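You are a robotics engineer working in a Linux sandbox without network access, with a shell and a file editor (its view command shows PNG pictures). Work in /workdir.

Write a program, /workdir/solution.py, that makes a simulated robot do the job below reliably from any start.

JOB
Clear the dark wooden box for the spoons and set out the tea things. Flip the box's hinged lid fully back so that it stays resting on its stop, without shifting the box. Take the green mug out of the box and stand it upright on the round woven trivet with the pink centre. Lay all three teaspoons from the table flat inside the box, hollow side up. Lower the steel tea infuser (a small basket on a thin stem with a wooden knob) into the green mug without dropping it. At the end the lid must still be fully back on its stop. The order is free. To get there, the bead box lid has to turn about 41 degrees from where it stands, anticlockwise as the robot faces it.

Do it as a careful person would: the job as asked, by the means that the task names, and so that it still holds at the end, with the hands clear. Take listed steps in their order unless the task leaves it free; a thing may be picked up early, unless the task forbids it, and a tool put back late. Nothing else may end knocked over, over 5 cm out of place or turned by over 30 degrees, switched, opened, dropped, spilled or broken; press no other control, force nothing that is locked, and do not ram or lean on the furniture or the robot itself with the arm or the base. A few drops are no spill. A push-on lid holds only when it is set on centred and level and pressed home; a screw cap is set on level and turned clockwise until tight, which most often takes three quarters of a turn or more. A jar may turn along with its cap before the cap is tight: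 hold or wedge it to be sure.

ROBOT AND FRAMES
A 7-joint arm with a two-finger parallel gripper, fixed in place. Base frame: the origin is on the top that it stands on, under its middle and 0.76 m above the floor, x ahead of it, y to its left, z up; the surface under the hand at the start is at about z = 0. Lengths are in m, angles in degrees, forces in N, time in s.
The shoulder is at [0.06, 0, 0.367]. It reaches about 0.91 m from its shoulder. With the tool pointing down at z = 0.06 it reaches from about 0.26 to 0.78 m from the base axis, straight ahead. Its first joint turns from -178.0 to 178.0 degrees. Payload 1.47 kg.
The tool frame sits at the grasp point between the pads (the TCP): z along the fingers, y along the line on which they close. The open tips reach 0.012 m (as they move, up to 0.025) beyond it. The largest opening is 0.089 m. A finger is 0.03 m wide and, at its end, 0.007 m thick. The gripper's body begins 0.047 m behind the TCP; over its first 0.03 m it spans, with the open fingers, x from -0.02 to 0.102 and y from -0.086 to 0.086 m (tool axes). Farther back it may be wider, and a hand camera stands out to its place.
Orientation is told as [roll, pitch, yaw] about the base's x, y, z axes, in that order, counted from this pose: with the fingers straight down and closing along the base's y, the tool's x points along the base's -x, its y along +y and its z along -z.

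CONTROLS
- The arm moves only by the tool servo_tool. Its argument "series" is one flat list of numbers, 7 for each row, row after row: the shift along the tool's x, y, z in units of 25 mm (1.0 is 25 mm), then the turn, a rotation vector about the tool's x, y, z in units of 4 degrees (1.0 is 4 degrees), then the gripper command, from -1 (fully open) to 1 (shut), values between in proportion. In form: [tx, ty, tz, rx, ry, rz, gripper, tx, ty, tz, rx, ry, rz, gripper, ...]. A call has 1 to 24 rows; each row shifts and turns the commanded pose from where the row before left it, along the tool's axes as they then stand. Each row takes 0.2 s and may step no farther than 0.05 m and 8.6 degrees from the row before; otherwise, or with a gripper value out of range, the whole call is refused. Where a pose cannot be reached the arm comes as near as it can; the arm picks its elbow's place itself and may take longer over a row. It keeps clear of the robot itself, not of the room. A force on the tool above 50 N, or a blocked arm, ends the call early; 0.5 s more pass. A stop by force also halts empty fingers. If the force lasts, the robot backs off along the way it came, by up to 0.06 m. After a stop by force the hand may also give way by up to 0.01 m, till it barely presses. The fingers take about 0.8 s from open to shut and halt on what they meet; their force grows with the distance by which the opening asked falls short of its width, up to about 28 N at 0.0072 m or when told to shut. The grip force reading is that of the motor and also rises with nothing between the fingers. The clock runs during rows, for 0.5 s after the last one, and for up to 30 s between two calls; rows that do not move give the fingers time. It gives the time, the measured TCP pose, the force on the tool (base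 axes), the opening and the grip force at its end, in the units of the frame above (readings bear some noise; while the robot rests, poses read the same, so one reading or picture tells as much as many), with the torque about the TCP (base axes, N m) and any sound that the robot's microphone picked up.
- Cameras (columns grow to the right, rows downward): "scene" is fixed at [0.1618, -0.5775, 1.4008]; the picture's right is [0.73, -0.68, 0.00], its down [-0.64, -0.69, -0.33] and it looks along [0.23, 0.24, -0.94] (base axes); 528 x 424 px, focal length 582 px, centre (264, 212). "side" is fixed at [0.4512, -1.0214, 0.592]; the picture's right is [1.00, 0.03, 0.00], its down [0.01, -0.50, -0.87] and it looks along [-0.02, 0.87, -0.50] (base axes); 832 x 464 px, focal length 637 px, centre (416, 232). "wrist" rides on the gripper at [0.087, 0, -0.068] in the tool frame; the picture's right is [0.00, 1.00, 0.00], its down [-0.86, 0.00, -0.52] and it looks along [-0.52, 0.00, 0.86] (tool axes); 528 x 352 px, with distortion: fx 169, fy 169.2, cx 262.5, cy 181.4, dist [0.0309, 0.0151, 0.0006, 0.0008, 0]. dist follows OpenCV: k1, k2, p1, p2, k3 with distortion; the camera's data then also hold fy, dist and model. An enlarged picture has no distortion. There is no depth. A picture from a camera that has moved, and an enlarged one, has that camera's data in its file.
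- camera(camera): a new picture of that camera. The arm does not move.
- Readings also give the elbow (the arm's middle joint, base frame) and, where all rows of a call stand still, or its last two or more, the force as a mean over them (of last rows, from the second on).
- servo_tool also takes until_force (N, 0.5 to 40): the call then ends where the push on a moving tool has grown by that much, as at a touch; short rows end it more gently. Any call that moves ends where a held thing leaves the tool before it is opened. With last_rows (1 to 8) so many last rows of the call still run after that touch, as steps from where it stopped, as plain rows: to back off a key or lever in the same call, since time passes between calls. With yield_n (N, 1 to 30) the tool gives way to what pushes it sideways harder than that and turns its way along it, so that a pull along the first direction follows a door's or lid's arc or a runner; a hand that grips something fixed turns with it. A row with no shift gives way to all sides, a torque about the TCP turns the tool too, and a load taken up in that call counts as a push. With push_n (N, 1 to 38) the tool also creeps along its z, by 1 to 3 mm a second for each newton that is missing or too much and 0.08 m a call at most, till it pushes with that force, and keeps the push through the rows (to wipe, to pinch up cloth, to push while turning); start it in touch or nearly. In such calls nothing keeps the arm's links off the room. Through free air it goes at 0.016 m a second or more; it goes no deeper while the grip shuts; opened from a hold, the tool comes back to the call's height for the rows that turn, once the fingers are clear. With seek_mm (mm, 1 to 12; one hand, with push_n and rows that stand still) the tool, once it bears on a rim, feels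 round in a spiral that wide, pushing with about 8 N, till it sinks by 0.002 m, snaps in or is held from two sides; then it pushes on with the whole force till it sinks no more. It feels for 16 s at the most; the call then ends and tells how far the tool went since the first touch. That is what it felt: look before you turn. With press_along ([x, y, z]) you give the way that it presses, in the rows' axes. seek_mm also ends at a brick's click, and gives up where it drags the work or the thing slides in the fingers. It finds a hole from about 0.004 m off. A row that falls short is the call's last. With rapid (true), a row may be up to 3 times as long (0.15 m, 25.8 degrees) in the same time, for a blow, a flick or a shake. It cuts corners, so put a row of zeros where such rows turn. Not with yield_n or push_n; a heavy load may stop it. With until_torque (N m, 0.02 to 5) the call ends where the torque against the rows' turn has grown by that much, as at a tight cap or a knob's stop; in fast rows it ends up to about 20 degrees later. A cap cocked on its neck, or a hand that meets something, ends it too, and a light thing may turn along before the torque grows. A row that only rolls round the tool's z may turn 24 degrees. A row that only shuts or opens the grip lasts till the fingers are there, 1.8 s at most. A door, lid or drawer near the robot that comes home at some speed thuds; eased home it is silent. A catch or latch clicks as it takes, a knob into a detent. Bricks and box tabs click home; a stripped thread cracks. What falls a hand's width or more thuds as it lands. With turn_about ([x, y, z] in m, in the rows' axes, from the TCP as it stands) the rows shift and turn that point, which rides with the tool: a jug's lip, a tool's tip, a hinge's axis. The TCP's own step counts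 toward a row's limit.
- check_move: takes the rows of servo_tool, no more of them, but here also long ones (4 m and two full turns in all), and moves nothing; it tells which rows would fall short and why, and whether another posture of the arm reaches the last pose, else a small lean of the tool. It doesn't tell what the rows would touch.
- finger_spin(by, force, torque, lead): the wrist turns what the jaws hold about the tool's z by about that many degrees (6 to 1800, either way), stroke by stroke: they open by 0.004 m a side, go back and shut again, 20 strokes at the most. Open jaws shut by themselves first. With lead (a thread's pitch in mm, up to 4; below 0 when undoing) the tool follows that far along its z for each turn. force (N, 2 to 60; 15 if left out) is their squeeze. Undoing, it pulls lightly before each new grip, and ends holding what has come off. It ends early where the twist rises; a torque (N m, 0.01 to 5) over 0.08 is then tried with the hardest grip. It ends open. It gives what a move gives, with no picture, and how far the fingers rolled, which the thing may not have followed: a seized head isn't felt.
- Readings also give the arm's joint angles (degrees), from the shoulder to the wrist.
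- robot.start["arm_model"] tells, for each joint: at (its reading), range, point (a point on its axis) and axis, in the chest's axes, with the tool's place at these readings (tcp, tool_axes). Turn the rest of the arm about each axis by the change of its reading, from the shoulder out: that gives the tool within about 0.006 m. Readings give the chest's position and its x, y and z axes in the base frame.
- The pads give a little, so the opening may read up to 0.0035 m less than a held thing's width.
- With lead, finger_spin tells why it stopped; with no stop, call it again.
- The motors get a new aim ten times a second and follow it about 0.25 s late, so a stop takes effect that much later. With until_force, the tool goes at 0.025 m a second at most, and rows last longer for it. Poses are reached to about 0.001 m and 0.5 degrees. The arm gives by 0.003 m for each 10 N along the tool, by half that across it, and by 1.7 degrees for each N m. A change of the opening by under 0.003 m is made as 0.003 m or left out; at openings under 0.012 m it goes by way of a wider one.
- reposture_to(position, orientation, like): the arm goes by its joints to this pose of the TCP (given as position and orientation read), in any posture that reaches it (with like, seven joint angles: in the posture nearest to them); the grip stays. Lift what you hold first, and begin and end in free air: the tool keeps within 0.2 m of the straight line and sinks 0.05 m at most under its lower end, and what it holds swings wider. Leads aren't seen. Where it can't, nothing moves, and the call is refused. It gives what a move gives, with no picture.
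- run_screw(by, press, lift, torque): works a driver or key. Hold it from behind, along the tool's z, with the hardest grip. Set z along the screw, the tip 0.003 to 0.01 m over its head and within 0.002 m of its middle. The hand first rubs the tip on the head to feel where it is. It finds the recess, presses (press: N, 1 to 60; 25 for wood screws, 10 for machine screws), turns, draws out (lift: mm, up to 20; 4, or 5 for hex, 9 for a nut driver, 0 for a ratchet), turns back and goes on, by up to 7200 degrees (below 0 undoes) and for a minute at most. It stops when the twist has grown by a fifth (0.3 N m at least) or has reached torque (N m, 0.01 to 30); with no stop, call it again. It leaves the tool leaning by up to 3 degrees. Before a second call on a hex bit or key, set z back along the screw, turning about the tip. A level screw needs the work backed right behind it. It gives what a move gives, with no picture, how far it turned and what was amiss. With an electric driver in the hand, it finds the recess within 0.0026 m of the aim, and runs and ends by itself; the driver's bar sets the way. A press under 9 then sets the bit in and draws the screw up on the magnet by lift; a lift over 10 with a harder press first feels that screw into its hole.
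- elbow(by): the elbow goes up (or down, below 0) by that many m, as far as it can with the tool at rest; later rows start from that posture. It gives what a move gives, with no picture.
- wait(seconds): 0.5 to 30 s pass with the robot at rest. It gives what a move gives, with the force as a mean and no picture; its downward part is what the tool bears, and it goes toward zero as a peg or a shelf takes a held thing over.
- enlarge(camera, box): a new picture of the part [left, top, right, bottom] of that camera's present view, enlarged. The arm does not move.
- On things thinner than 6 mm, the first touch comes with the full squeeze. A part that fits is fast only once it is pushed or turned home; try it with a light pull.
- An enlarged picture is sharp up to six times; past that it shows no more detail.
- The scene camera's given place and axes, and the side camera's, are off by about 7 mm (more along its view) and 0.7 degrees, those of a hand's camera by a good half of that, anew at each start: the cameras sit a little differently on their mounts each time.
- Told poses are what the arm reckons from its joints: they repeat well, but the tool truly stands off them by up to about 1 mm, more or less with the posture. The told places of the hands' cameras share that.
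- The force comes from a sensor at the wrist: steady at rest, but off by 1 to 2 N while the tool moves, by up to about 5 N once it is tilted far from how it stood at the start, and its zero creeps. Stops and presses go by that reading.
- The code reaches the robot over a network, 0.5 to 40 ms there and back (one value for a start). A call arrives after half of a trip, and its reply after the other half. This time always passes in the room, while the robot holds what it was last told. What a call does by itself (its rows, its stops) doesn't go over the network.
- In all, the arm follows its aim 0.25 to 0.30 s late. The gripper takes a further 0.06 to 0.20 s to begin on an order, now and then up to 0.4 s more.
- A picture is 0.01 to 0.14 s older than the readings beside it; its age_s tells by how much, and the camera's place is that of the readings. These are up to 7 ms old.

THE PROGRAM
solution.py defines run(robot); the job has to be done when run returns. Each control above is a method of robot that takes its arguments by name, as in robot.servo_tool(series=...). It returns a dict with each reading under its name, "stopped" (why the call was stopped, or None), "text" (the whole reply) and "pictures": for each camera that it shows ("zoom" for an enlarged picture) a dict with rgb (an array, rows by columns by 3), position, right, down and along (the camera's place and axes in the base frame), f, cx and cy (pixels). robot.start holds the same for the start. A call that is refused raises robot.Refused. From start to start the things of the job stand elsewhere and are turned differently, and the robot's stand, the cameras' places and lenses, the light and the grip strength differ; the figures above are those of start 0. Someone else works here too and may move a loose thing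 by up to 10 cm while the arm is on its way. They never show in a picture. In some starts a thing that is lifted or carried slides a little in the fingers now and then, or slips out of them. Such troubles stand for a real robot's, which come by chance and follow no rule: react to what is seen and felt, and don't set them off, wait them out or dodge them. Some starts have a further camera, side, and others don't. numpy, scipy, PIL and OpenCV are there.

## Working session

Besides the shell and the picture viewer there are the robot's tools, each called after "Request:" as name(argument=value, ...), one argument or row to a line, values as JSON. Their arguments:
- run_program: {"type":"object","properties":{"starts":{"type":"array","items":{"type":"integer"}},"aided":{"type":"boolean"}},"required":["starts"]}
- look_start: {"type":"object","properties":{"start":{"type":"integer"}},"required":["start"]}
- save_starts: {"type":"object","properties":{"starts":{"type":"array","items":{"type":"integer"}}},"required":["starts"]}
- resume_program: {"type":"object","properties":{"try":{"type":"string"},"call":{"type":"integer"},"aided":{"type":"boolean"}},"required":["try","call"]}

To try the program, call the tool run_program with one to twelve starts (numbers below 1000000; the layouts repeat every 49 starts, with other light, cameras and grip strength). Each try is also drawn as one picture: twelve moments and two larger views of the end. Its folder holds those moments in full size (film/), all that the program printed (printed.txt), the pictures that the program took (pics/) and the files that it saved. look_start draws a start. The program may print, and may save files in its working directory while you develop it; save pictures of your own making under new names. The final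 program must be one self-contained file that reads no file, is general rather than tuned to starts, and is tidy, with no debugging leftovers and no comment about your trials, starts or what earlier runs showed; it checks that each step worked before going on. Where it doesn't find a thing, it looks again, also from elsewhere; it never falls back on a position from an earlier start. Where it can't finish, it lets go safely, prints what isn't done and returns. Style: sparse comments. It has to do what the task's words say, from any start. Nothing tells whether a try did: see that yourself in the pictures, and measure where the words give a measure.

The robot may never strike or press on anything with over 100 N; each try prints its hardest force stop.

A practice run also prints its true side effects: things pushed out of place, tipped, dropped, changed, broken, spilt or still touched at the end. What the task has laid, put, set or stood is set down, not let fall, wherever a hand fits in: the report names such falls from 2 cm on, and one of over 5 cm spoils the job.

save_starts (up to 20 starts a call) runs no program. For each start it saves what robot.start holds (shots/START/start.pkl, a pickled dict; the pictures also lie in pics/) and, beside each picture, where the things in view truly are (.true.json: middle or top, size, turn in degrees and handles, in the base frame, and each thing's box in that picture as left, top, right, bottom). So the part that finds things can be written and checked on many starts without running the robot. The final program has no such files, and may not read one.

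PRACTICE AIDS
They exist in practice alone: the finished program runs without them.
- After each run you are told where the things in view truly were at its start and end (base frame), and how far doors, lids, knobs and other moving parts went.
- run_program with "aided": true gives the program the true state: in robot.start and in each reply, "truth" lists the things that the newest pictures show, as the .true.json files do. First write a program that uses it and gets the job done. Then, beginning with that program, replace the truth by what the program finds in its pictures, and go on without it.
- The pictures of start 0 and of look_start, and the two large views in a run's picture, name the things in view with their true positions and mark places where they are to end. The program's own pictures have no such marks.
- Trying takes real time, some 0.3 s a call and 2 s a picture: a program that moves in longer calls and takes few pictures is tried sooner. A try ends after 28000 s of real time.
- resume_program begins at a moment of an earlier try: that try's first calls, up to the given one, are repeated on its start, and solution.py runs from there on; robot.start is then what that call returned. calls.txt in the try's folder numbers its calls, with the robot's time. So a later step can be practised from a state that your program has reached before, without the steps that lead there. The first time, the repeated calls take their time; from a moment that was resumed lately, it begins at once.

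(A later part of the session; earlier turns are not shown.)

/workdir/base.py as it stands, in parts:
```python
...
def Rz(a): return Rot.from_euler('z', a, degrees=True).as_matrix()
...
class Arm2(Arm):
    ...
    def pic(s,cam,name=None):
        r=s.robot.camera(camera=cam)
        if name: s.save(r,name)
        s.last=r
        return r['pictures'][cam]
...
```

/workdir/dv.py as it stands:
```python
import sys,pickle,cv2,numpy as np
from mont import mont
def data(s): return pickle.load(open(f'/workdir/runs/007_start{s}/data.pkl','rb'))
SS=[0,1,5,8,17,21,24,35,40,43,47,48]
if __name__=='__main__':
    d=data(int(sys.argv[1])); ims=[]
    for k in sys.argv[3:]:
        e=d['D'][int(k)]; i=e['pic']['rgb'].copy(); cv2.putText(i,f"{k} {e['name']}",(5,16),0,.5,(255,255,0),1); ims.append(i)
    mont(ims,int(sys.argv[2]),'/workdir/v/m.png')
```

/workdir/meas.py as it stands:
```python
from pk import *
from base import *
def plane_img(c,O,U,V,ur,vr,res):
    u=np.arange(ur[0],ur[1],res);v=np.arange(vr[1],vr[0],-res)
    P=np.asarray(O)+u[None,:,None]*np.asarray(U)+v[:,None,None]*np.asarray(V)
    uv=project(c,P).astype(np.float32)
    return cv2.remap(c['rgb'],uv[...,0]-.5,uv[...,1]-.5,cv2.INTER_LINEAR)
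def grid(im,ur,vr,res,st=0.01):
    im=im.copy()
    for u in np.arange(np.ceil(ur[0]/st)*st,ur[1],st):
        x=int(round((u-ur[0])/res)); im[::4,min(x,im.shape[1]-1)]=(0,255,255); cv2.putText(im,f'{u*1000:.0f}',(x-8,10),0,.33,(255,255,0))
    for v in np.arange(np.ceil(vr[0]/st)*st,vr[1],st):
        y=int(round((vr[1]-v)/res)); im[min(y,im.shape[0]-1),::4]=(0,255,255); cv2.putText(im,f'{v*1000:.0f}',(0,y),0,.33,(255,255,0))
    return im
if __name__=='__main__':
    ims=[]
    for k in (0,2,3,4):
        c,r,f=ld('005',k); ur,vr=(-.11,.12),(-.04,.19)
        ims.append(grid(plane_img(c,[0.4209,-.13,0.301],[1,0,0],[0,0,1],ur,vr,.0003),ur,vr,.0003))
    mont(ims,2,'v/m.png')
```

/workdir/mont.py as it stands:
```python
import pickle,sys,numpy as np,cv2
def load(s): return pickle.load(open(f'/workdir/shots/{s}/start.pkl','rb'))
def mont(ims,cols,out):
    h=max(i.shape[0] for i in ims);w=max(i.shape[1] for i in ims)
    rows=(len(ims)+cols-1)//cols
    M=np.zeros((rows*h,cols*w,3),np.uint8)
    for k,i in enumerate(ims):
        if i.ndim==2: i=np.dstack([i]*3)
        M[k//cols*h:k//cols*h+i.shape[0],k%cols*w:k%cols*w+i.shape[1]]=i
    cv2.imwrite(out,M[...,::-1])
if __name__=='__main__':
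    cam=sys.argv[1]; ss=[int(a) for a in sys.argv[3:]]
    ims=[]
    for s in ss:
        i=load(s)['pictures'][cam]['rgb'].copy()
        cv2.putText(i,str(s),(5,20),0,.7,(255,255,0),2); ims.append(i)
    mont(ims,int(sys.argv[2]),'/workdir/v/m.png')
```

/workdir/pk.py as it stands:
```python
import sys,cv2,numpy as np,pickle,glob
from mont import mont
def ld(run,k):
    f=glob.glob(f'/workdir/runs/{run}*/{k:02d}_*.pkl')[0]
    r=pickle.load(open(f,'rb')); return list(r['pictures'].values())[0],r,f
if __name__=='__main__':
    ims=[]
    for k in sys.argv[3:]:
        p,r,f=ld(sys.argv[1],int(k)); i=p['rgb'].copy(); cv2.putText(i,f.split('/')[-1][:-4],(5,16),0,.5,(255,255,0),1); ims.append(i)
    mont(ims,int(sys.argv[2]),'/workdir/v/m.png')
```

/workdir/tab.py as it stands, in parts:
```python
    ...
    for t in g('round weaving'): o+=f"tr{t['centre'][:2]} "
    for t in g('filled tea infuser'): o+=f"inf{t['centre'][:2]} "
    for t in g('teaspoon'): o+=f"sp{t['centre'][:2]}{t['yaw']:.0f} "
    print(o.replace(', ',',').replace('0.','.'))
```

View /workdir/v/m.png

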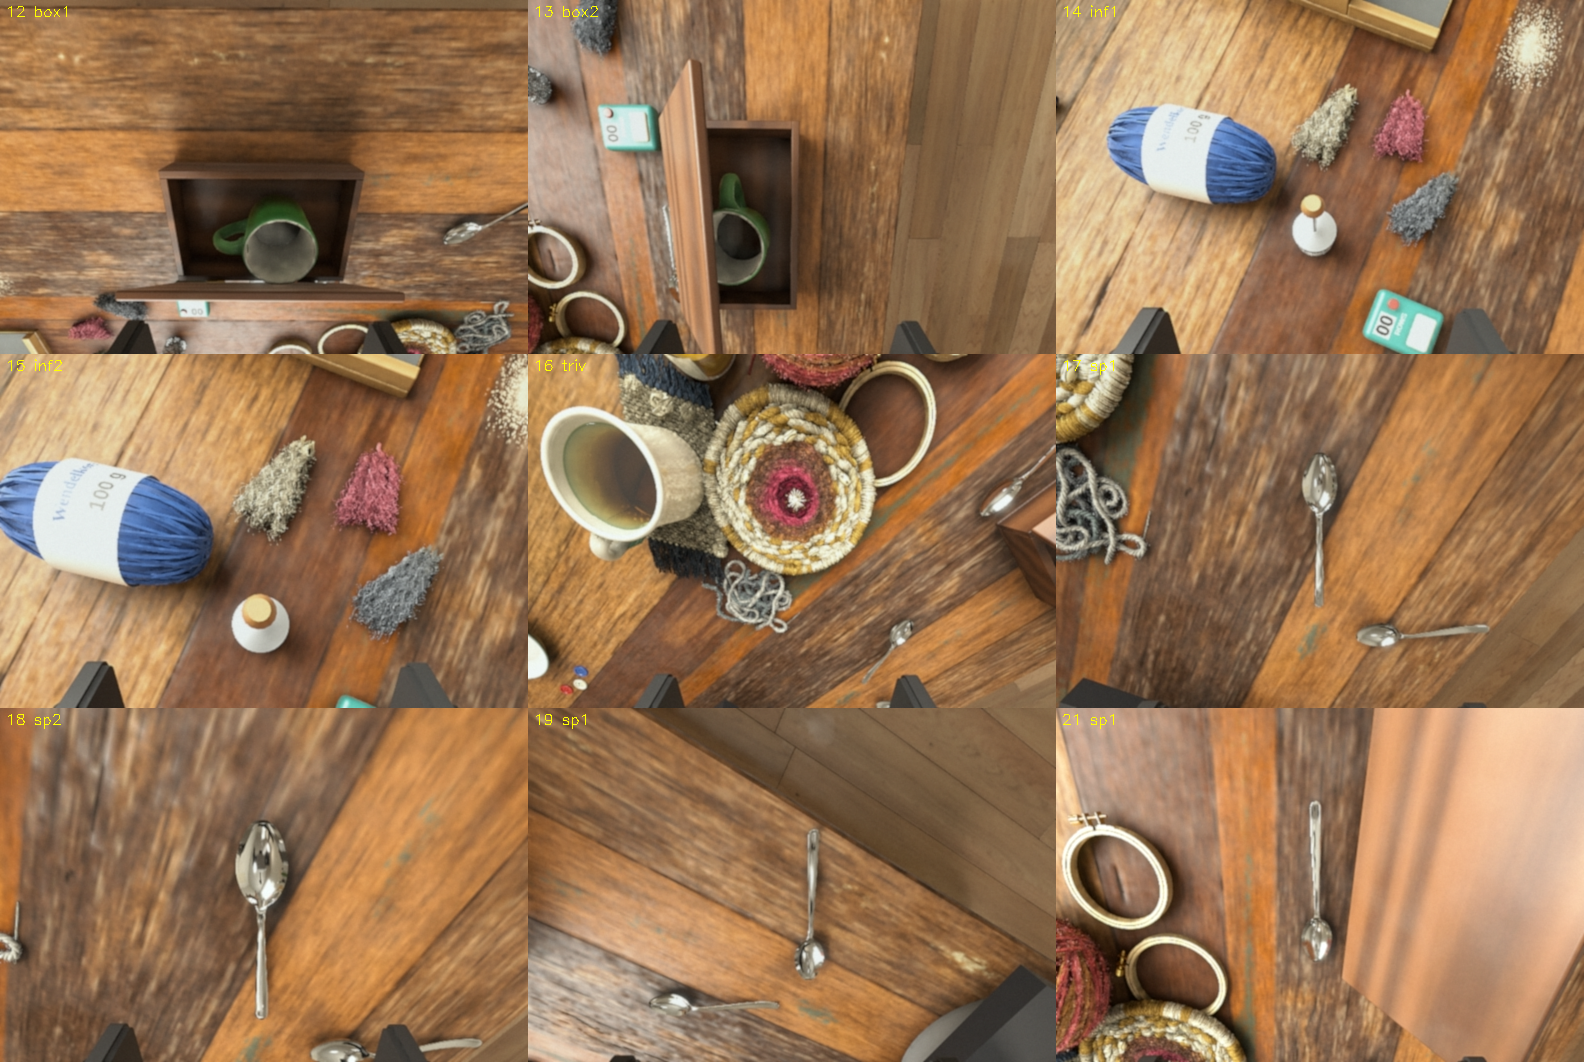

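```bash
cd /workdir && cat > lay.py <<'E'
import json,glob,numpy as np
from base import Rz
def layout(s):
    T={}
    for f in glob.glob(f'/workdir/shots/{s}/pics/*.true.json'):
        for t in json.load(open(f))['things']: T[(t['name'],tuple(t.get('centre',t.get('top'))))]=t
    T=list(T.values())
    lid=[t for t in T if t['name']=='bead box lid'][0]; yaw=np.degrees(np.arctan2(-lid['axis'][1],-lid['axis'][0])); B=Rz(yaw)
    O=np.array([*lid['pivot'][:2],0])-B@[0,0.072,0]
    return T,O,yaw
E
python - <<'E'
from dv import *
from lay import *
W=1400;sc=900
im=np.full((1100,W,3),255,np.uint8)
px=lambda q:(int(800+q[0]*sc),int(820-q[1]*sc))
seen={}
for s in SS:
    d=data(s);B=Rz(d['yaw'])
    for t in d['T']:
        if t['name'] in('teaspoon','filled tea infuser') or 'size' not in t or 'centre' not in t: continue
        q=B.T@(np.array(t['centre'])-d['O']); k=(t['name'],round(q[0]/.03),round(q[1]/.03))
        if k in seen or any(n[0]==k[0] and abs(n[1]-k[1])<2 and abs(n[2]-k[2])<2 for n in seen): continue
        seen[k]=1; top=t['foot_top_z'][1]
        if top<0: continue
        P=[q+Rz(t['yaw']-d['yaw'])@[i*t['size'][0]/2,j*t['size'][1]/2,0] for i,j in((1,1),(1,-1),(-1,-1),(-1,1))]
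        cv2.polylines(im,[np.array([px(p) for p in P])],True,(0,0,220) if top>.06 else (170,170,170),1)
        if top>.03: cv2.putText(im,f"{t['name'][:14]} {top*1000:.0f}",px(q-[.04,0,0]),0,.4,(0,0,160) if top>.06 else (120,120,120))
cv2.rectangle(im,px((-.11,-.07)),px((.11,.07)),(0,0,0),2)
bases=set()
for s in range(49):
    T,O,yaw=layout(s);B=Rz(yaw)
    b=B.T@(np.array([0,0,0])-O); bases.add((round(b[0],2),round(b[1],2),round(yaw)))
    cv2.circle(im,px(b),6,(0,0,0),-1)
    cv2.polylines(im,[np.array([px(B.T@(np.array([x,y,0])-O)) for x,y in((.14,.2),(.14,-.14),(-.14,-.14),(-.14,.2))])],True,(200,200,0),1)
    for t in T:
        if t['name']=='teaspoon':
            q=B.T@(np.array(t['centre'])-O);u=Rz(t['yaw']-yaw)@[.07,0,0]
            cv2.line(im,px(q-u),px(q+u),(200,80,0) if yaw>-10 else (0,140,0),1);cv2.circle(im,px(q+u*.7),4,(200,80,0) if yaw>-10 else (0,140,0),-1)
        if t['name']=='filled tea infuser':
            q=B.T@(np.array(t['centre'])-O);cv2.circle(im,px(q),18,(200,0,200),1);cv2.putText(im,str(s),px(q-[.008,.004,0]),0,.35,(200,0,200))
print(bases)
cv2.imwrite('v/m.png',im)
E
```

```text
{(np.float64(-0.7), np.float64(-0.07), -45), (np.float64(-0.65), np.float64(-0.07), 0), (np.float64(-0.6), np.float64(-0.07), -45), (np.float64(-0.7), np.float64(-0.07), 0)}
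```

View /workdir/v/m.png

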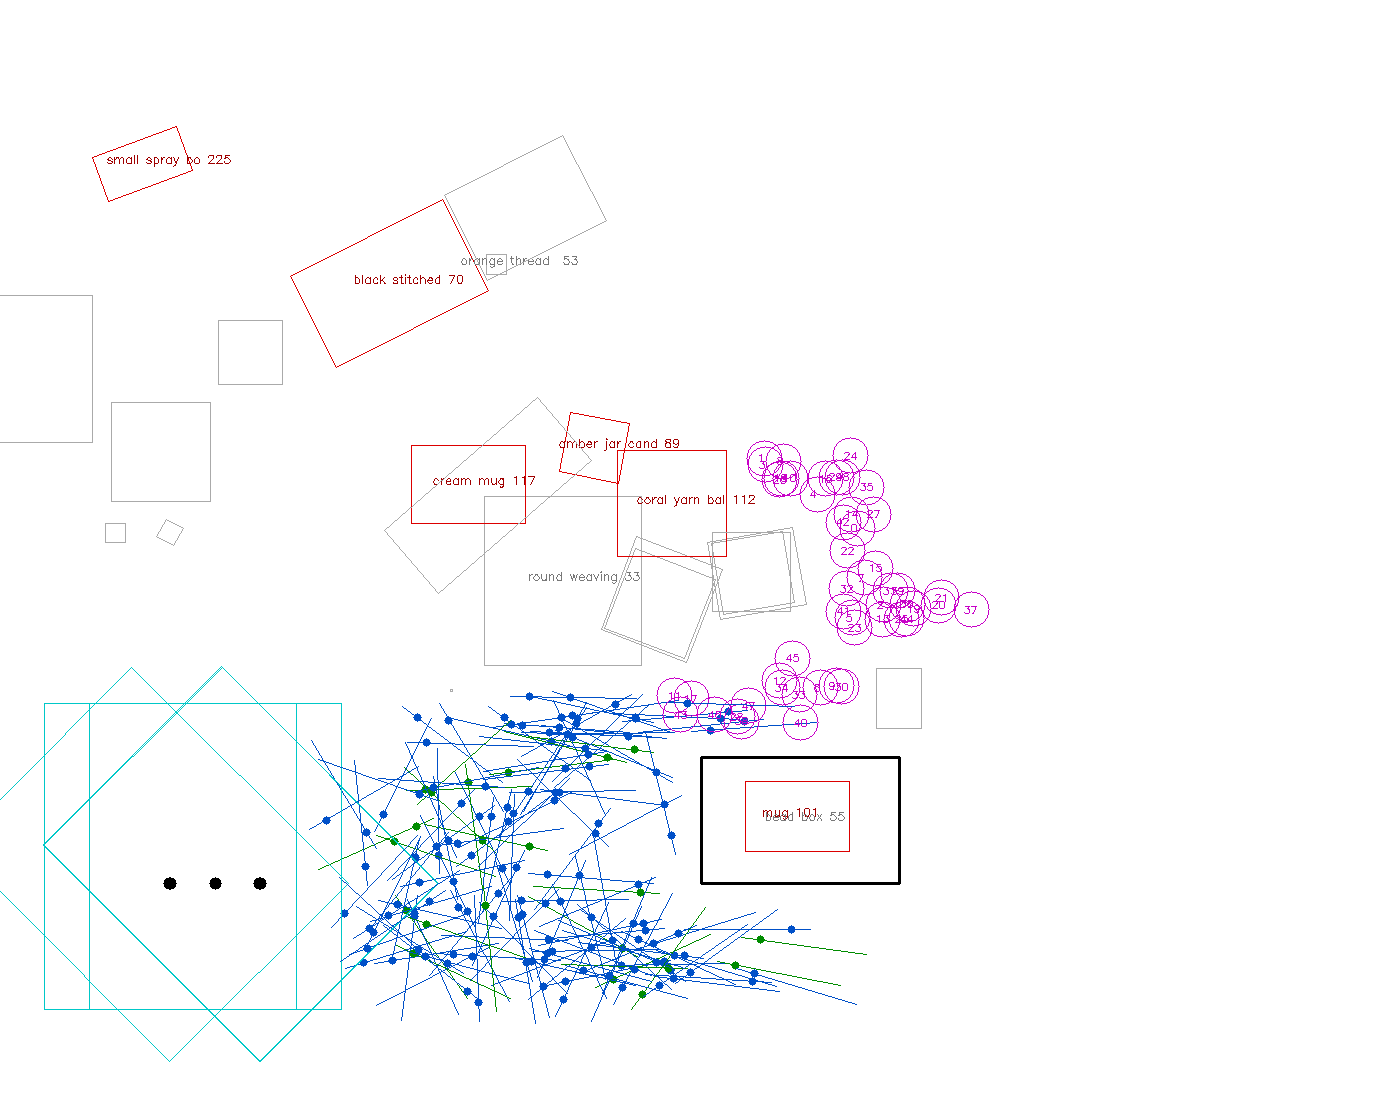

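```bash
cd /workdir && cat > vis.py <<'E'
import itertools
import cv2
import numpy as np
from scipy.optimize import least_squares, minimize
from scipy.spatial.transform import Rotation as Rot

def Rz(a):
    return Rot.from_euler('z', a, degrees=True).as_matrix()

def blur(img, sigma):
    return cv2.GaussianBlur(img, (0, 0), sigma)

class View:
    """An undistorted picture with its camera; mount holds the correction of the told camera pose."""

    def __init__(self, pic, mount):
        self.rgb = np.asarray(pic['rgb'], np.float32)
        self.f, self.centre = pic['f'], np.array([pic['cx'], pic['cy']]) - 0.5
        self.told = np.array(pic['position'], float), np.array([pic['right'], pic['down'], pic['along']], float)
        self.mount = mount
        self.free = np.ones(self.rgb.shape[:2], np.float32)

    def pose(self, mount=None):
        mount = self.mount if mount is None else mount
        eye, axes = self.told
        return eye + mount[:3] @ axes, Rot.from_rotvec(mount[3:]).as_matrix() @ axes

    def pixels(self, points):
        eye, axes = self.pose()
        q = (points - eye) @ axes.T
        return np.where(q[..., 2:] > 0.01, self.centre + self.f * q[..., :2] / np.maximum(q[..., 2:], 0.01), -99.0)

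    def on_plane(self, pixels, z, mount=None):
        eye, axes = self.pose(mount)
        rays = np.insert((pixels - self.centre) / self.f, 2, 1.0, axis=-1) @ axes
        return eye + rays * (z - eye[2]) / rays[..., 2:]

    def plan(self, grid):
        """The picture laid on a grid of points, and where it is valid."""
        uv = self.pixels(grid).astype(np.float32)
        rgb = cv2.remap(self.rgb, uv, None, cv2.INTER_LINEAR, borderMode=cv2.BORDER_REPLICATE)
        return rgb, cv2.remap(self.free, uv, None, cv2.INTER_LINEAR) > 0.99

def plane(centre, half, step, z):
    t = np.arange(-round(half / step), round(half / step) + 1) * step
    x, y = np.meshgrid(centre[0] + t, centre[1] + t)
    return np.dstack([x, y, np.full_like(x, z)])

def grain(rgb):
    g = np.log(rgb.mean(2) + 10)
    g = blur(g, 0.8) - blur(g, 5)
    return g / np.sqrt(blur(g * g, 6) + 0.02 ** 2)

def woody(rgb):
    r, g, b = np.moveaxis(blur(rgb, 2), 2, 0)
    return (r > 1.12 * g) & (g > b) & (r < 2.2 * g)

def calibrate(views, step=0.0015, dbg=False):
    grid = plane((0.45, -0.1), 0.6, step, 0.0)
    flat = []
    for v in views:
        rgb, valid = v.plan(grid)
        eye = v.pose()[0]
        valid &= np.linalg.norm(grid - eye, axis=2) < 1.6 * eye[2]
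        valid = cv2.erode((valid & woody(rgb)).astype(np.uint8), np.ones((15, 15), np.uint8))
        flat.append((np.clip(128 + 50 * grain(rgb), 0, 255).astype(np.uint8), valid))
    pairs = []
    for i, j in itertools.combinations(range(len(views)), 2):
        (a, ok_a), (b, ok_b) = flat[i], flat[j]
        p = cv2.goodFeaturesToTrack(a, 80, 0.05, 12, mask=ok_a & ok_b, blockSize=9)
        if p is None or len(p) < 8:
            continue
        q, found, miss = cv2.calcOpticalFlowPyrLK(a, b, p, None, winSize=(21, 21), maxLevel=2)
        keep = (found[:, 0] > 0) & (miss[:, 0] < 18) & (np.linalg.norm(q - p, axis=2)[:, 0] < 0.025 / step)
        if keep.sum() >= 4:
            at = lambda u: grid[0, 0] + np.insert(u[keep, 0] * step, 2, 0.0, axis=1)
            pairs.append((views[i], views[i].pixels(at(p)), views[j], views[j].pixels(at(q))))

    def misfit(m):
        gaps = [(a.on_plane(p, 0, m) - b.on_plane(q, 0, m))[:, :2].ravel() for a, p, b, q in pairs]
        return np.concatenate(gaps + [m * [0.1, 0.1, 0.1, 0.05, 0.05, 0.05]])
    m = np.zeros(6)
    for scale in (0.003, 0.001, 0.0005):
        m = least_squares(misfit, m, loss='cauchy', f_scale=scale, x_scale=0.003).x
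    if dbg: print(len(pairs),len(misfit(m))//2,'med before',np.median(abs(misfit(m*0)))*1000,'after',np.median(abs(misfit(m)))*1000, np.round(m[:3]*1000,1),np.round(np.degrees(m[3:]),2))
    return m
E
cat > t1.py <<'E'
from vis import *
from dv import *
import time
M={}
for s in SS:
    d=data(s); 
    for names in (('near','far','cal'),('near','far'),('near','box1','box2','triv','sp1','inf1')):
        V=[View(e['pic'],np.zeros(6)) for e in d['D'] if e['name'] in names]
        for v in V: v.free[-40:]=0
        t=time.time(); print(s,end=' '); m=calibrate(V,dbg=True)
        M.setdefault(s,m)
print(time.time()-t)
pickle.dump(M,open('mounts.pkl','wb'))
E
python t1.py
```

```text
0 45 1661 med before 3.9566681966249906 after 0.19582352736667585 [-4.1 -2.7 -2.5] [-0.4   0.15  0.01]
0 30 1039 med before 3.082382373366027 after 0.2040792162212035 [-4.  -2.7 -2.4] [-0.4   0.15  0.  ]
0 43 2025 med before 3.889195915195806 after 0.20922394322723387 [-3.7 -3.3 -3.1] [-0.36  0.19 -0.01]
1 36 1062 med before 4.650470506640788 after 0.27386293494967295 [  2.6   1.1 -10.1] [ 0.43 -0.04  0.26]
1 21 479 med before 4.909653948469539 after 0.2943121549244393 [ 2.2  1.2 -9.9] [ 0.43 -0.06  0.27]
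1 50 2089 med before 4.703507104678615 after 0.2678410488562849 [  2.7   0.9 -10.4] [ 0.44 -0.03  0.23]
5 40 1286 med before 1.6602594886292732 after 0.2778716508198137 [-1.8  2.3  0.4] [-0.09  0.08  0.37]
5 23 581 med before 0.8388346737506075 after 0.29900448645914235 [-1.9  3.6  0.9] [-0.25  0.08  0.36]
5 50 2046 med before 1.3030226925385622 after 0.25531682751114143 [-1.7  2.3  0.8] [-0.09  0.08  0.4 ]
8 45 1805 med before 1.4368554732451035 after 0.26435533089141927 [ 0.1 -0.8  3.2] [-0.1  -0.04  0.04]
8 29 1084 med before 1.6784250904485627 after 0.22002548506187825 [ 1.1 -0.1  3.8] [-0.13 -0.02 -0.06]
8 44 2336 med before 1.3332008655897731 after 0.2788736840293182 [-0.1 -0.6  3.3] [-0.09 -0.08  0.03]
17 47 1520 med before 2.7836187323068975 after 0.3000631622387534 [-2.6 -2.2 -0.5] [ 0.21  0.29 -0.36]
17 31 945 med before 2.62493333752567 after 0.2925587936377927 [-3.  -1.9 -0.7] [ 0.16  0.28 -0.32]
17 56 2458 med before 2.2677754264320282 after 0.42243784285624086 [-2.5 -3.  -0.7] [ 0.33  0.27 -0.37]
21 39 1280 med before 1.385335185417988 after 0.4874550035998404 [ 2.7 -1.4 -2. ] [0.4  0.28 0.05]
21 23 633 med before 1.0973591289573925 after 0.31880684426137296 [-0.2  0.9  0.2] [0.21 0.11 0.37]
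21 48 2020 med before 1.3929445999304804 after 0.6606201323173244 [ 1.2 -0.2 -2.8] [0.21 0.13 0.12]
24 50 1479 med before 2.2235251482935343 after 0.20970072725612354 [ 0.2 -1.8 -3.2] [ 0.49 -0.25 -0.1 ]
24 35 878 med before 2.0416941398062605 after 0.232699400853964 [ 0.1 -1.6 -3.1] [ 0.48 -0.25 -0.1 ]
24 45 1634 med before 1.7868846384695853 after 0.1964092714875909 [ 0.3 -1.7 -3.5] [ 0.48 -0.24 -0.12]
35 39 1309 med before 2.683844705129543 after 0.3014794786854458 [ 1.1 -4.4  4. ] [ 0.2  -0.02 -0.21]
35 22 606 med before 2.5512932355998137 after 0.31185380829240605 [-0.8 -4.3  4.9] [ 0.25 -0.1   0.04]
35 45 2183 med before 1.8336157688288446 after 0.40328454624810606 [ 0.7 -5.9  3.5] [ 0.37 -0.07 -0.2 ]
40 39 1100 med before 4.557384402665732 after 0.27636476631924534 [-5.1 -0.2  4. ] [0.02 0.22 0.29]
40 23 519 med before 2.6800509935052954 after 0.26234491025816165 [-6.4  0.4  4.9] [0.01 0.17 0.4 ]
40 60 2250 med before 4.323136704527747 after 0.2714115752657925 [-5.5 -1.5  3.5] [0.18 0.23 0.29]
43 37 1168 med before 4.853130365836594 after 0.39201602246875106 [ 3.1 -0.6 -9.6] [-0.01 -0.49  0.37]
43 21 562 med before 4.340204979273565 after 0.2768251363026476 [  1.7  -1.1 -10.9] [-0.05 -0.57  0.47]
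43 60 2342 med before 3.829412987530395 after 0.4357080951766876 [  3.2   0.2 -10.3] [-0.08 -0.51  0.33]
47 37 1223 med before 3.4791514501590903 after 0.4095311395993645 [-1.4  0.2 -4.2] [0.41 0.34 0.16]
47 22 595 med before 2.8757404362407812 after 0.3502559842135655 [-1.9  0.5 -2.5] [0.48 0.33 0.22]
47 58 2343 med before 2.269396036307448 after 0.5344325895671517 [-2.  -1.8 -5.2] [0.58 0.28 0.12]
48 38 1237 med before 2.4872890341310905 after 0.30130496938907125 [-0.1 -2.2 -1.6] [-0.   -0.29  0.52]
48 22 588 med before 2.2109824571100445 after 0.30323979743313023 [-0.3 -1.6 -1.6] [-0.1  -0.32  0.51]
48 44 1652 med before 2.3977992005377313 after 0.2548223192835042 [ 0.  -1.5 -1.8] [-0.12 -0.27  0.47]
1.2298040390014648
```

```bash
cd /workdir && cat > t2.py <<'E'
from vis import *
from dv import *
from meas import grid as gr
M=pickle.load(open('mounts.pkl','rb'))
acc=[];ims=[]
ur,vr,res=(-.08,.08),(-.025,.025),.0002
u=np.arange(ur[0],ur[1],res);v=np.arange(vr[1],vr[0],-res)
for s in SS:
    d=data(s)
    for e in d['D']:
        if e['name']!='sp2': continue
        V=View(e['pic'],M[s])
        t=min([t for t in d['T'] if t['name']=='teaspoon'],key=lambda t:np.linalg.norm(np.array(t['centre'])-e['p']))
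        B=Rz(t['yaw']);c=np.array([*t['centre'][:2],0.009])
        G=c+u[None,:,None]*B[:,0]+v[:,None,None]*B[:,1]
        rgb,ok=V.plan(G); acc.append((rgb,(e['R'][:,0]@B[:,0])>0))
for f in (True,False):
    A=[a for a,g in acc if g==f]; print(len(A))
    ims.append(gr(np.mean(A,0).astype(np.uint8),ur,vr,res))
    g=np.mean([np.hypot(cv2.Sobel(a.mean(2),-1,1,0),cv2.Sobel(a.mean(2),-1,0,1)) for a in A],0)
    ims.append(gr(np.dstack([np.clip(g*3,0,255).astype(np.uint8)]*3),ur,vr,res))
ims+= [gr(a.astype(np.uint8),ur,vr,res) for a,g in acc[::5]][:6]
mont(ims,2,'v/m.png')
E
python t2.py
```

```text
9
12
```

View /workdir/v/m.png

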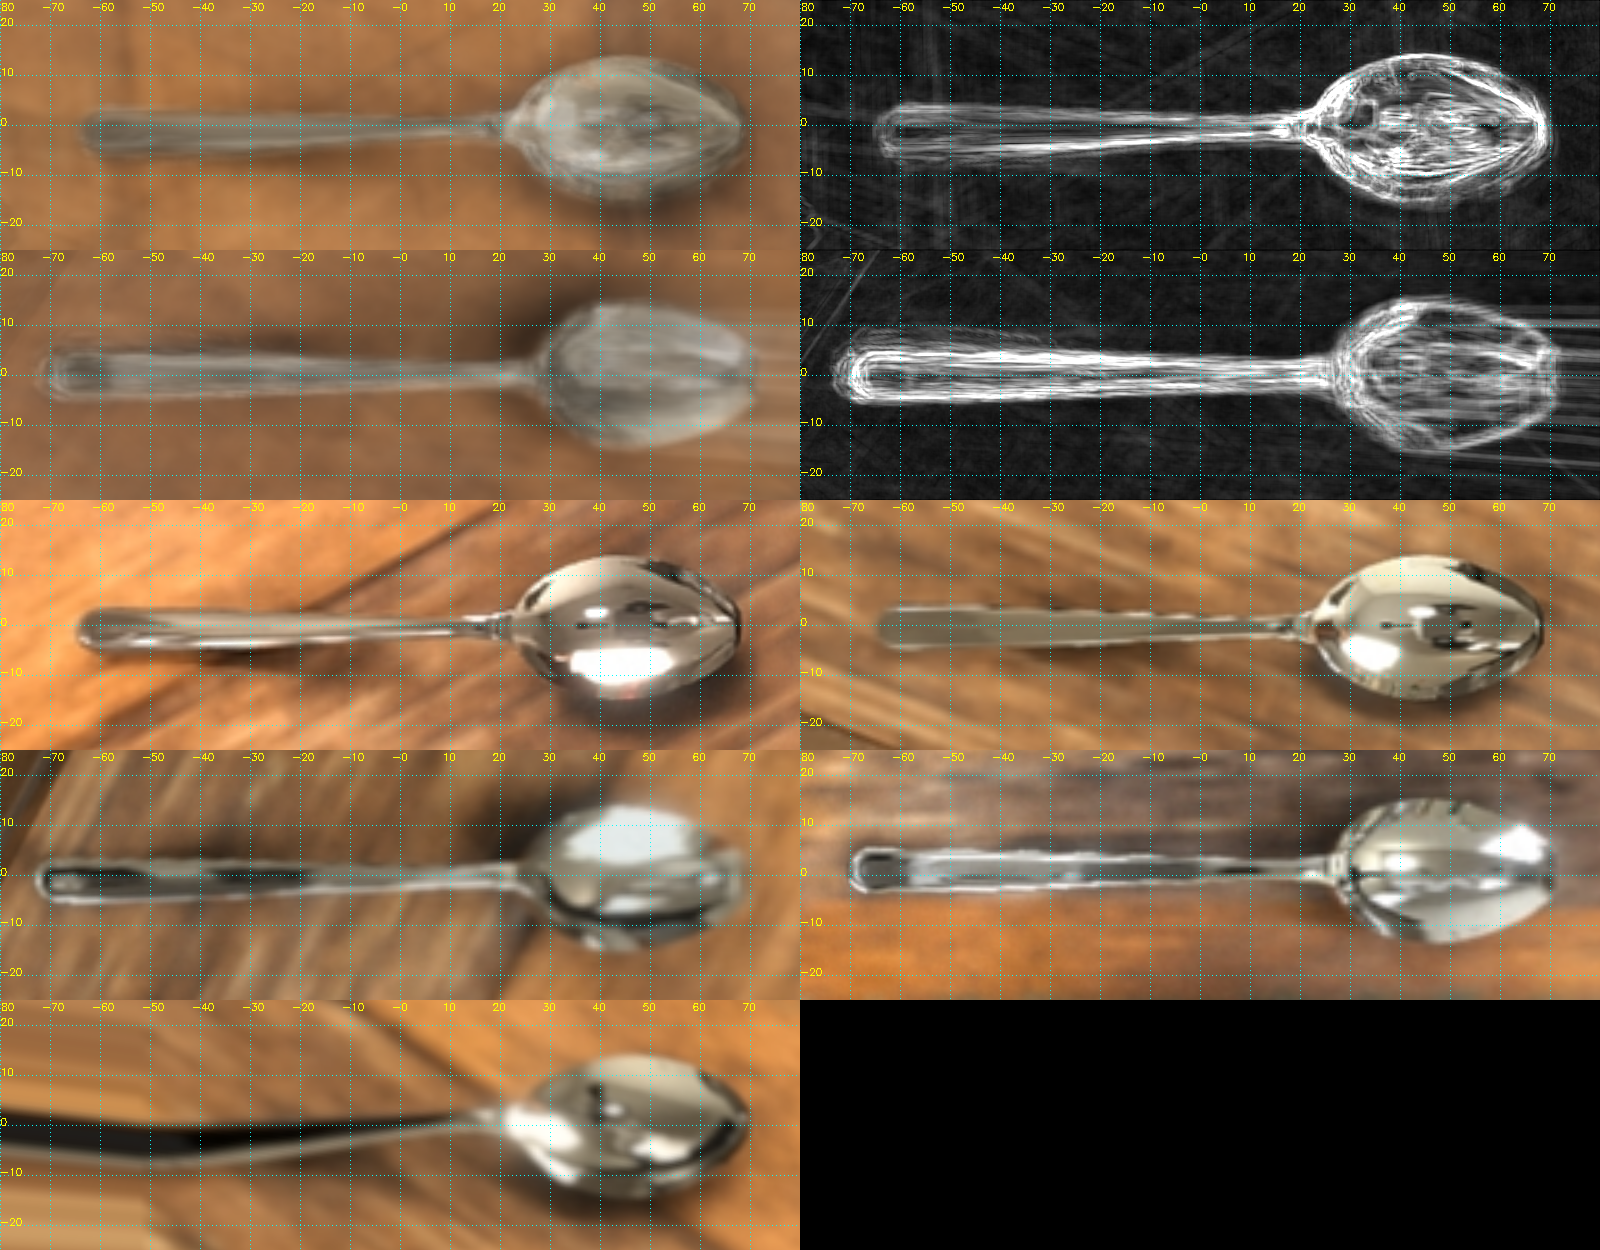

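```bash
cd /workdir && cat > vis2.py <<'E'
from vis import *
from scipy.ndimage import maximum_filter

def sample(img, uv):
    flat = uv.reshape(-1, uv.shape[-2], 2).astype(np.float32)
    out = np.concatenate([cv2.remap(img, flat[i:i + 30000], None, cv2.INTER_LINEAR) for i in range(0, len(flat), 30000)])
    return out.reshape(uv.shape[:-1] + img.shape[2:])

def prepare(v):
    log = np.log(blur(v.rgb, 0.7) + 12)
    gx, gy = cv2.Sobel(log, -1, 1, 0) / 8, cv2.Sobel(log, -1, 0, 1) / 8
    gx, gy = (g + 2 * (g - g.mean(2, keepdims=True)) for g in (gx, gy))
    energy = (gx * gx + gy * gy).mean(2)
    scale = np.sqrt(energy + 1e-8) * (np.sqrt(energy) + np.sqrt(blur(energy, 6) + 0.012 ** 2))
    v.sharp = np.dstack([(gx * gx - gy * gy).mean(2), (2 * gx * gy).mean(2)]) / scale[..., None] * v.free[..., None]
    v.soft = blur(v.sharp, 1.5)
    v.red = np.clip(log[..., 0] - log[..., 1], 0.0, 0.45)
    v.log = log

def placed(poses, points):
    """Model points (M, 3) put at poses (N, 3) of x, y and yaw: (N, M, 3)."""
    a = np.radians(poses[:, 2:3])
    c, s = np.cos(a), np.sin(a)
    x, y, z = points.T
    return np.stack([poses[:, :1] + c * x - s * y, poses[:, 1:2] + s * x + c * y, z + 0 * a], -1).astype(np.float32)

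def edge_fit(view, lines, soft=False):
    """How well the picture has an edge along each piece of the polylines (N, M, 3): (N, M - 1)."""
    uv = view.pixels(lines)
    d = np.diff(uv, axis=-2)
    e = sample(view.soft if soft else view.sharp, uv[..., 1:, :] - d / 2)
    dx, dy = d[..., 0], d[..., 1]
    return (e[..., 0] * (dy * dy - dx * dx) - e[..., 1] * 2 * dx * dy) / (dx * dx + dy * dy + 1e-9)

def search(score, start, span, count):
    """The best pose on a grid about start."""
    axes = [a + np.linspace(-s, s, n) * (n > 1) for a, s, n in zip(start, span, count)]
    poses = np.stack(np.meshgrid(*axes), -1).reshape(-1, len(axes))
    scores = score(poses)
    return poses[np.argmax(scores)], float(scores.max())

def polish(score, pose, span, rounds=3):
    span = np.array(span, float)
    for _ in range(rounds):
        pose, best = search(score, pose, span, [5 if s else 1 for s in span])
        span /= 2.2
    return pose, best

def segment(a, b, n):
    return np.linspace(np.array(a, float), np.array(b, float), n)

def arc(x, a, b, z, start, end, n):
    t = np.radians(np.linspace(start, end, n))
    return np.stack([x + a * np.cos(t), b * np.sin(t), z + 0 * t], -1)

def spoon_side(side, grow):
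    bowl = arc(0.047, 0.023 + grow, 0.0145 + grow, 0.008, 0, 150 * side, 9)
    x = np.linspace(-0.066, 0.018, 11)
    handle = np.stack([x, side * np.maximum(np.interp(x, [-0.066, 0.018], [0.0047, 0.0022]) + grow, 0),
                       np.interp(x, [-0.066, -0.01, 0.018], [0.004, 0.013, 0.012])], -1)
    return bowl, handle

SPOON = [part for side in (1, -1) for part in spoon_side(side, 0)]
SPOON_IN = [part for side in (1, -1) for part in spoon_side(side, -0.005)]
SPOON_OUT = [part for side in (1, -1) for part in spoon_side(side, 0.005)]

def spoon_score(view, poses, z=0.0, soft=False, parts=False):
    up = np.array([0, 0, z])
    edges = np.stack([edge_fit(view, placed(poses, p + up), soft).mean(1) for p in SPOON])
    red = lambda p: sample(view.red, view.pixels(placed(poses, p + up)))
    inner = [red(p) for p in SPOON_IN]
    grey = np.stack([np.clip(red(o) - i, -0.15, 0.15).mean(1) / 0.15 for o, i in zip(SPOON_OUT, inner)])
    seen = np.mean([sample(view.free, view.pixels(placed(poses, p + up))).mean(1) for p in SPOON[::3]], 0)
    if parts: return edges, grey, np.stack([i.mean(1) for i in inner]), seen
    both = edges + 0.5 * grey
    return (both.mean(0) + both.min(0)) / 2 * (seen > 0.9)

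def spoon_candidates(view, centre, half, z=0.0, most=12):
    grid = plane(centre, half, 0.002, z + 0.008)
    uv = view.pixels(grid)
    red, valid = sample(view.red, uv), sample(view.free, uv)
    eye = view.pose()[0]
    valid *= np.linalg.norm(grid - eye, axis=2) < 1.6 * eye[2]
    mean = lambda s: blur(red * valid, s) / (blur(valid, s) + 1e-6)
    blob = (mean(12) - mean(4)) * (blur(valid, 4) > 0.8)
    peaks = np.argwhere((blob == maximum_filter(blob, 11)) & (blob > 0.015))
    found = []
    for i, j in sorted(peaks, key=lambda p: -blob[tuple(p)])[:most]:
        def about_bowl(poses):
            a = np.radians(poses[:, 2])
            return poses - 0.047 * np.stack([np.cos(a), np.sin(a), 0 * a], -1)
        pose, score = search(lambda p: spoon_score(view, about_bowl(p), z, True), (*grid[i, j, :2], 0), (0.006, 0.006, 178), (5, 5, 90))
        found.append(polish(lambda p: spoon_score(view, p, z), about_bowl(pose[None])[0], (0.003, 0.003, 3)))
    return sorted(found, key=lambda f: -f[1])
E
cat > t3.py <<'E'
from vis2 import *
from dv import *
import time
from multiprocessing import Pool
cv2.setNumThreads(1)
M=pickle.load(open('mounts.pkl','rb'))
def job(s):
    d=data(s);out=[]
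    S=[t for t in d['T'] if t['name']=='teaspoon']
    for k,e in enumerate(d['D']):
        v=View(e['pic'],M[s]); prepare(v)
        c=v.on_plane(np.array([264.,150]),0)
        for pose,sc in spoon_candidates(v,c,0.45):
            t=min(range(3),key=lambda i:np.linalg.norm(S[i]['centre'][:2]-pose[:2]))
            err=Rz(S[t]['yaw'])[:2,:2].T@(pose[:2]-S[t]['centre'][:2]); da=(pose[2]-S[t]['yaw']+180)%360-180
            ok=np.linalg.norm(err)<.012 and abs(da)<12
            out.append((s,k,e['name'],ok,t,sc,err*1000,da,pose,[x.ravel() for x in spoon_score(v,pose[None],parts=True)]))
    return out
if __name__=='__main__':
    t=time.time()
    R=sum(Pool(2).map(job,SS),[]); print(time.time()-t)
    pickle.dump(R,open('t3.pkl','wb'))
    for s in SS:
        print(s,[[round(r[5],2) for r in R if r[0]==s and r[3] and r[4]==i and r[2] in('near','far')] for i in range(3)],'close',[round(r[5],2) for r in R if r[0]==s and r[3] and r[2] in('sp2',)],'false',sorted([round(r[5],2) for r in R if r[0]==s and not r[3]])[-4:])
    for n in ('near','sp1','sp2'):
        E=np.array([[*r[6],r[7]] for r in R if r[3] and r[2]==n]); print(n,E.mean(0).round(1),E.std(0).round(1),abs(E).max(0).round(1))
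E
python t3.py
```

```text
38.78871703147888
0 [[0.94, 0.93], [0.88, 0.93, 0.96], [0.87, 0.93, 0.9, 0.89]] close [1.02, 1.02, 0.94] false [0.53, 0.53, 0.53, 0.59]
1 [[1.0, 0.98, 1.06, 0.91, 0.8], [1.0, 0.99, 0.93, 0.84], [1.05, 0.98, 0.95, 0.56]] close [0.96, 0.78] false [0.5, 0.52, 0.52, 0.59]
5 [[1.0, 0.95, 0.97, 0.8, 0.49], [0.9, 0.9, 0.95, 0.88, 0.56], [0.6, 0.78]] close [1.01, 1.01] false [0.52, 0.52, 0.54, 0.56]
8 [[0.98, 1.01, 0.99, 0.98], [1.05, 0.7, 1.01], [1.02, 1.07]] close [1.02] false [0.52, 0.58, 0.58, 0.58]
17 [[0.61, 0.99, 1.03, 1.0], [0.98, 0.98], [0.9, 0.93, 0.97, 0.9]] close [0.99, 0.99] false [0.58, 0.6, 0.66, 0.68]
21 [[0.97, 1.02, 0.92, 0.64], [0.65, 1.03, 1.02, 1.01, 0.94], [0.76]] close [0.93, 0.36, 0.93] false [0.5, 0.5, 0.55, 0.56]
24 [[0.92], [1.0, 0.99], [0.88, 0.96, 0.97, 0.89, 0.85]] close [] false [0.52, 0.55, 0.55, 0.58]
35 [[1.0, 0.99, 0.93, 0.77, 0.4], [0.96, 0.89, 0.82], [0.96, 0.98, 0.83, 0.44]] close [0.99, 0.82, 0.98] false [0.53, 0.57, 0.6, 0.69]
40 [[0.77, 0.73, 0.72, 0.71], [0.94, 0.96, 0.95, 0.89, 0.62], [0.9, 0.92, 0.81, 0.72]] close [0.91, 0.95, 0.87] false [0.51, 0.52, 0.53, 0.55]
43 [[1.0, 0.95, 1.0], [1.02, 1.04, 1.03, 1.0, 0.71], [0.93, 0.9, 0.79, 0.75]] close [0.89] false [0.53, 0.55, 0.65, 0.71]
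47 [[0.95, 0.82, 0.79, 0.52, 0.89, 0.83], [0.96, 0.95, 1.0, 1.03, 0.97], [1.02, 1.03, 0.82, 0.52, 0.99]] close [] false [0.55, 0.56, 0.59, 0.67]
48 [[0.9, 1.01, 1.02, 0.92, 0.75], [0.89, 0.89, 0.79, 0.88, 0.81], [0.83, 0.98, 0.82]] close [0.9] false [0.55, 0.56, 0.57, 0.59]
near [ 0.4 -0.5  0.6] [2.2 1.7 2.8] [ 7.1  9.6 11.4]
sp1 [0.1 0.2 0.1] [2.1 1.3 2. ] [8.6 4.6 7.2]
sp2 [ 0.3 -0.6 -0. ] [1.8 1.5 1.3] [3.9 5.3 3.6]
```

```bash
cd /workdir && cat > t4.py <<'E'
from vis2 import *
from dv import *
M=pickle.load(open('mounts.pkl','rb'));R=pickle.load(open('t3.pkl','rb'))
F=sorted([r for r in R if not r[3]],key=lambda r:-r[5])[:15]
T=sorted([r for r in R if r[3] and r[5]<.8],key=lambda r:-r[5])[:25]
ims=[];DD={}
for r in F+T:
    d=DD.setdefault(r[0],None) or data(r[0]);DD[r[0]]=d;v=View(d['D'][r[1]]['pic'],M[r[0]])
    u=np.arange(-.1,.1,.000625);w=np.arange(.04,-.04,-.000625);B=Rz(r[8][2])
    G=np.array([*r[8][:2],.008])+u[None,:,None]*B[:,0]+w[:,None,None]*B[:,1]
    i=v.plan(G)[0].astype(np.uint8); cv2.putText(i,f'{r[0]} {r[1]} {r[2]} {r[3]} {r[5]:.2f} red {r[9][2].mean():.2f}',(2,12),0,.4,(255,255,0)); ims.append(i)
mont(ims,5,'v/m.png')
print(np.percentile([r[9][2].mean() for r in R if r[3]],[5,50,95,100]))
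E
python t4.py
```

```text
[0.03367729 0.08480041 0.14173208 0.19874477]
```

View /workdir/v/m.png

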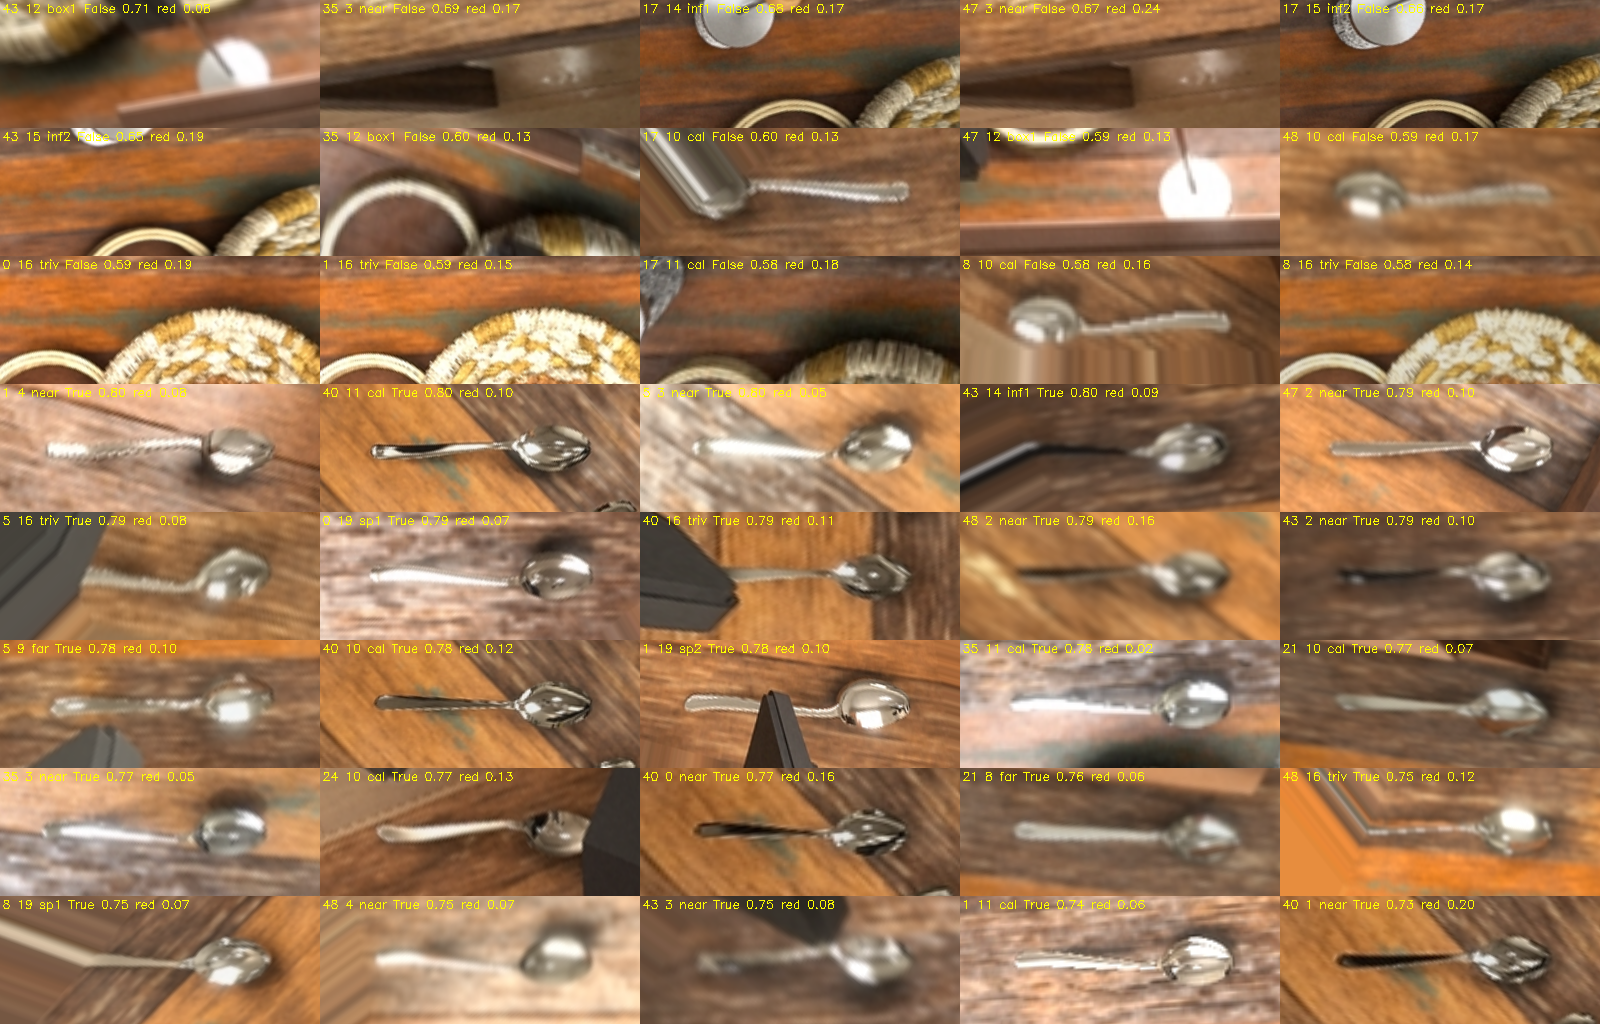

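```bash
cd /workdir && cat > t5.py <<'E'
from vis import *
from dv import *
M=pickle.load(open('mounts.pkl','rb'))
ims=[]
def seg(i,v,a,b,c):
    p=v.pixels(np.array([a,b]))*3+1; cv2.line(i,tuple(np.round(p[0]*16).astype(int)),tuple(np.round(p[1]*16).astype(int)),c,1,cv2.LINE_AA,4)
def ring(i,v,c,r,z,col):
    t=np.linspace(0,6.283,40);P=np.stack([c[0]+r*np.cos(t),c[1]+r*np.sin(t),z+0*t],-1)
    for a,b in zip(P[::2],P[1::2]): seg(i,v,a,b,col)
def crop(i,v,P,w=260,h=200):
    u=(v.pixels(np.array(P))*3).astype(int); i=np.pad(i,((400,400),(400,400),(0,0))); return i[400+u[1]-h:400+u[1]+h,400+u[0]-w:400+u[0]+w]
for s,k,at in ((0,12,(0.05,-0.02,.05)),(0,13,(0.07,0,.1)),(0,12,(-0.07,0.0,.12)),(1,2,(-.1,0,.06)),(1,1,(-.1,0.03,.08)),(8,13,(-0.03,0,.1))):
    d=data(s);v=View(d['D'][k]['pic'],M[s]);i=cv2.resize((255*(v.rgb/255)**.6).astype(np.uint8),None,fx=3,fy=3,interpolation=cv2.INTER_CUBIC)
    B=Rz(d['yaw']);O=d['O'];W=lambda p:O+B@np.array(p,float)
    for hx,hy,z in((.11,.07,.055),(.1,.06,.055),(.11,.07,0)):
        C=[(hx,hy,z),(hx,-hy,z),(-hx,-hy,z),(-hx,hy,z)]
        for a,b in zip(C,C[1:]+C[:1]): seg(i,v,W(a),W(b),(0,255,255))
    an=np.radians(58.6);u=np.array([0,-np.cos(an),np.sin(an)]);n=np.array([0,np.sin(an),np.cos(an)])
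    for t in (0,.008):
        C=[np.array([x,.072,.055])+dd*u+t*n for x,dd in((.11,.002),(.11,.142),(-.11,.142),(-.11,.002))]
        for a,b in zip(C,C[1:]+C[:1]): seg(i,v,W(a),W(b),(255,0,255))
    ring(i,v,W((-.02,.005,0)),.039,.101,(255,255,0));ring(i,v,W((-.02,.005,0)),.035,.101,(255,255,0))
    ims.append(crop(i,v,W(at)))
for s,k in ((0,14),(8,8),(17,15)):
    d=data(s);v=View(d['D'][k]['pic'],M[s]);i=cv2.resize(v.rgb.astype(np.uint8),None,fx=3,fy=3,interpolation=cv2.INTER_CUBIC)
    c=[t for t in d['T'] if t['name']=='filled tea infuser'][0]['centre']
    ring(i,v,c,.02,.045,(0,255,255));ring(i,v,c,.02,.0,(0,255,255));ring(i,v,c,.0078,.14,(255,0,255));ring(i,v,c,.0078,.122,(255,0,255))
    ims.append(crop(i,v,c))
mont(ims,3,'v/m.png')
E
python t5.py
```

```text
(no output)
```

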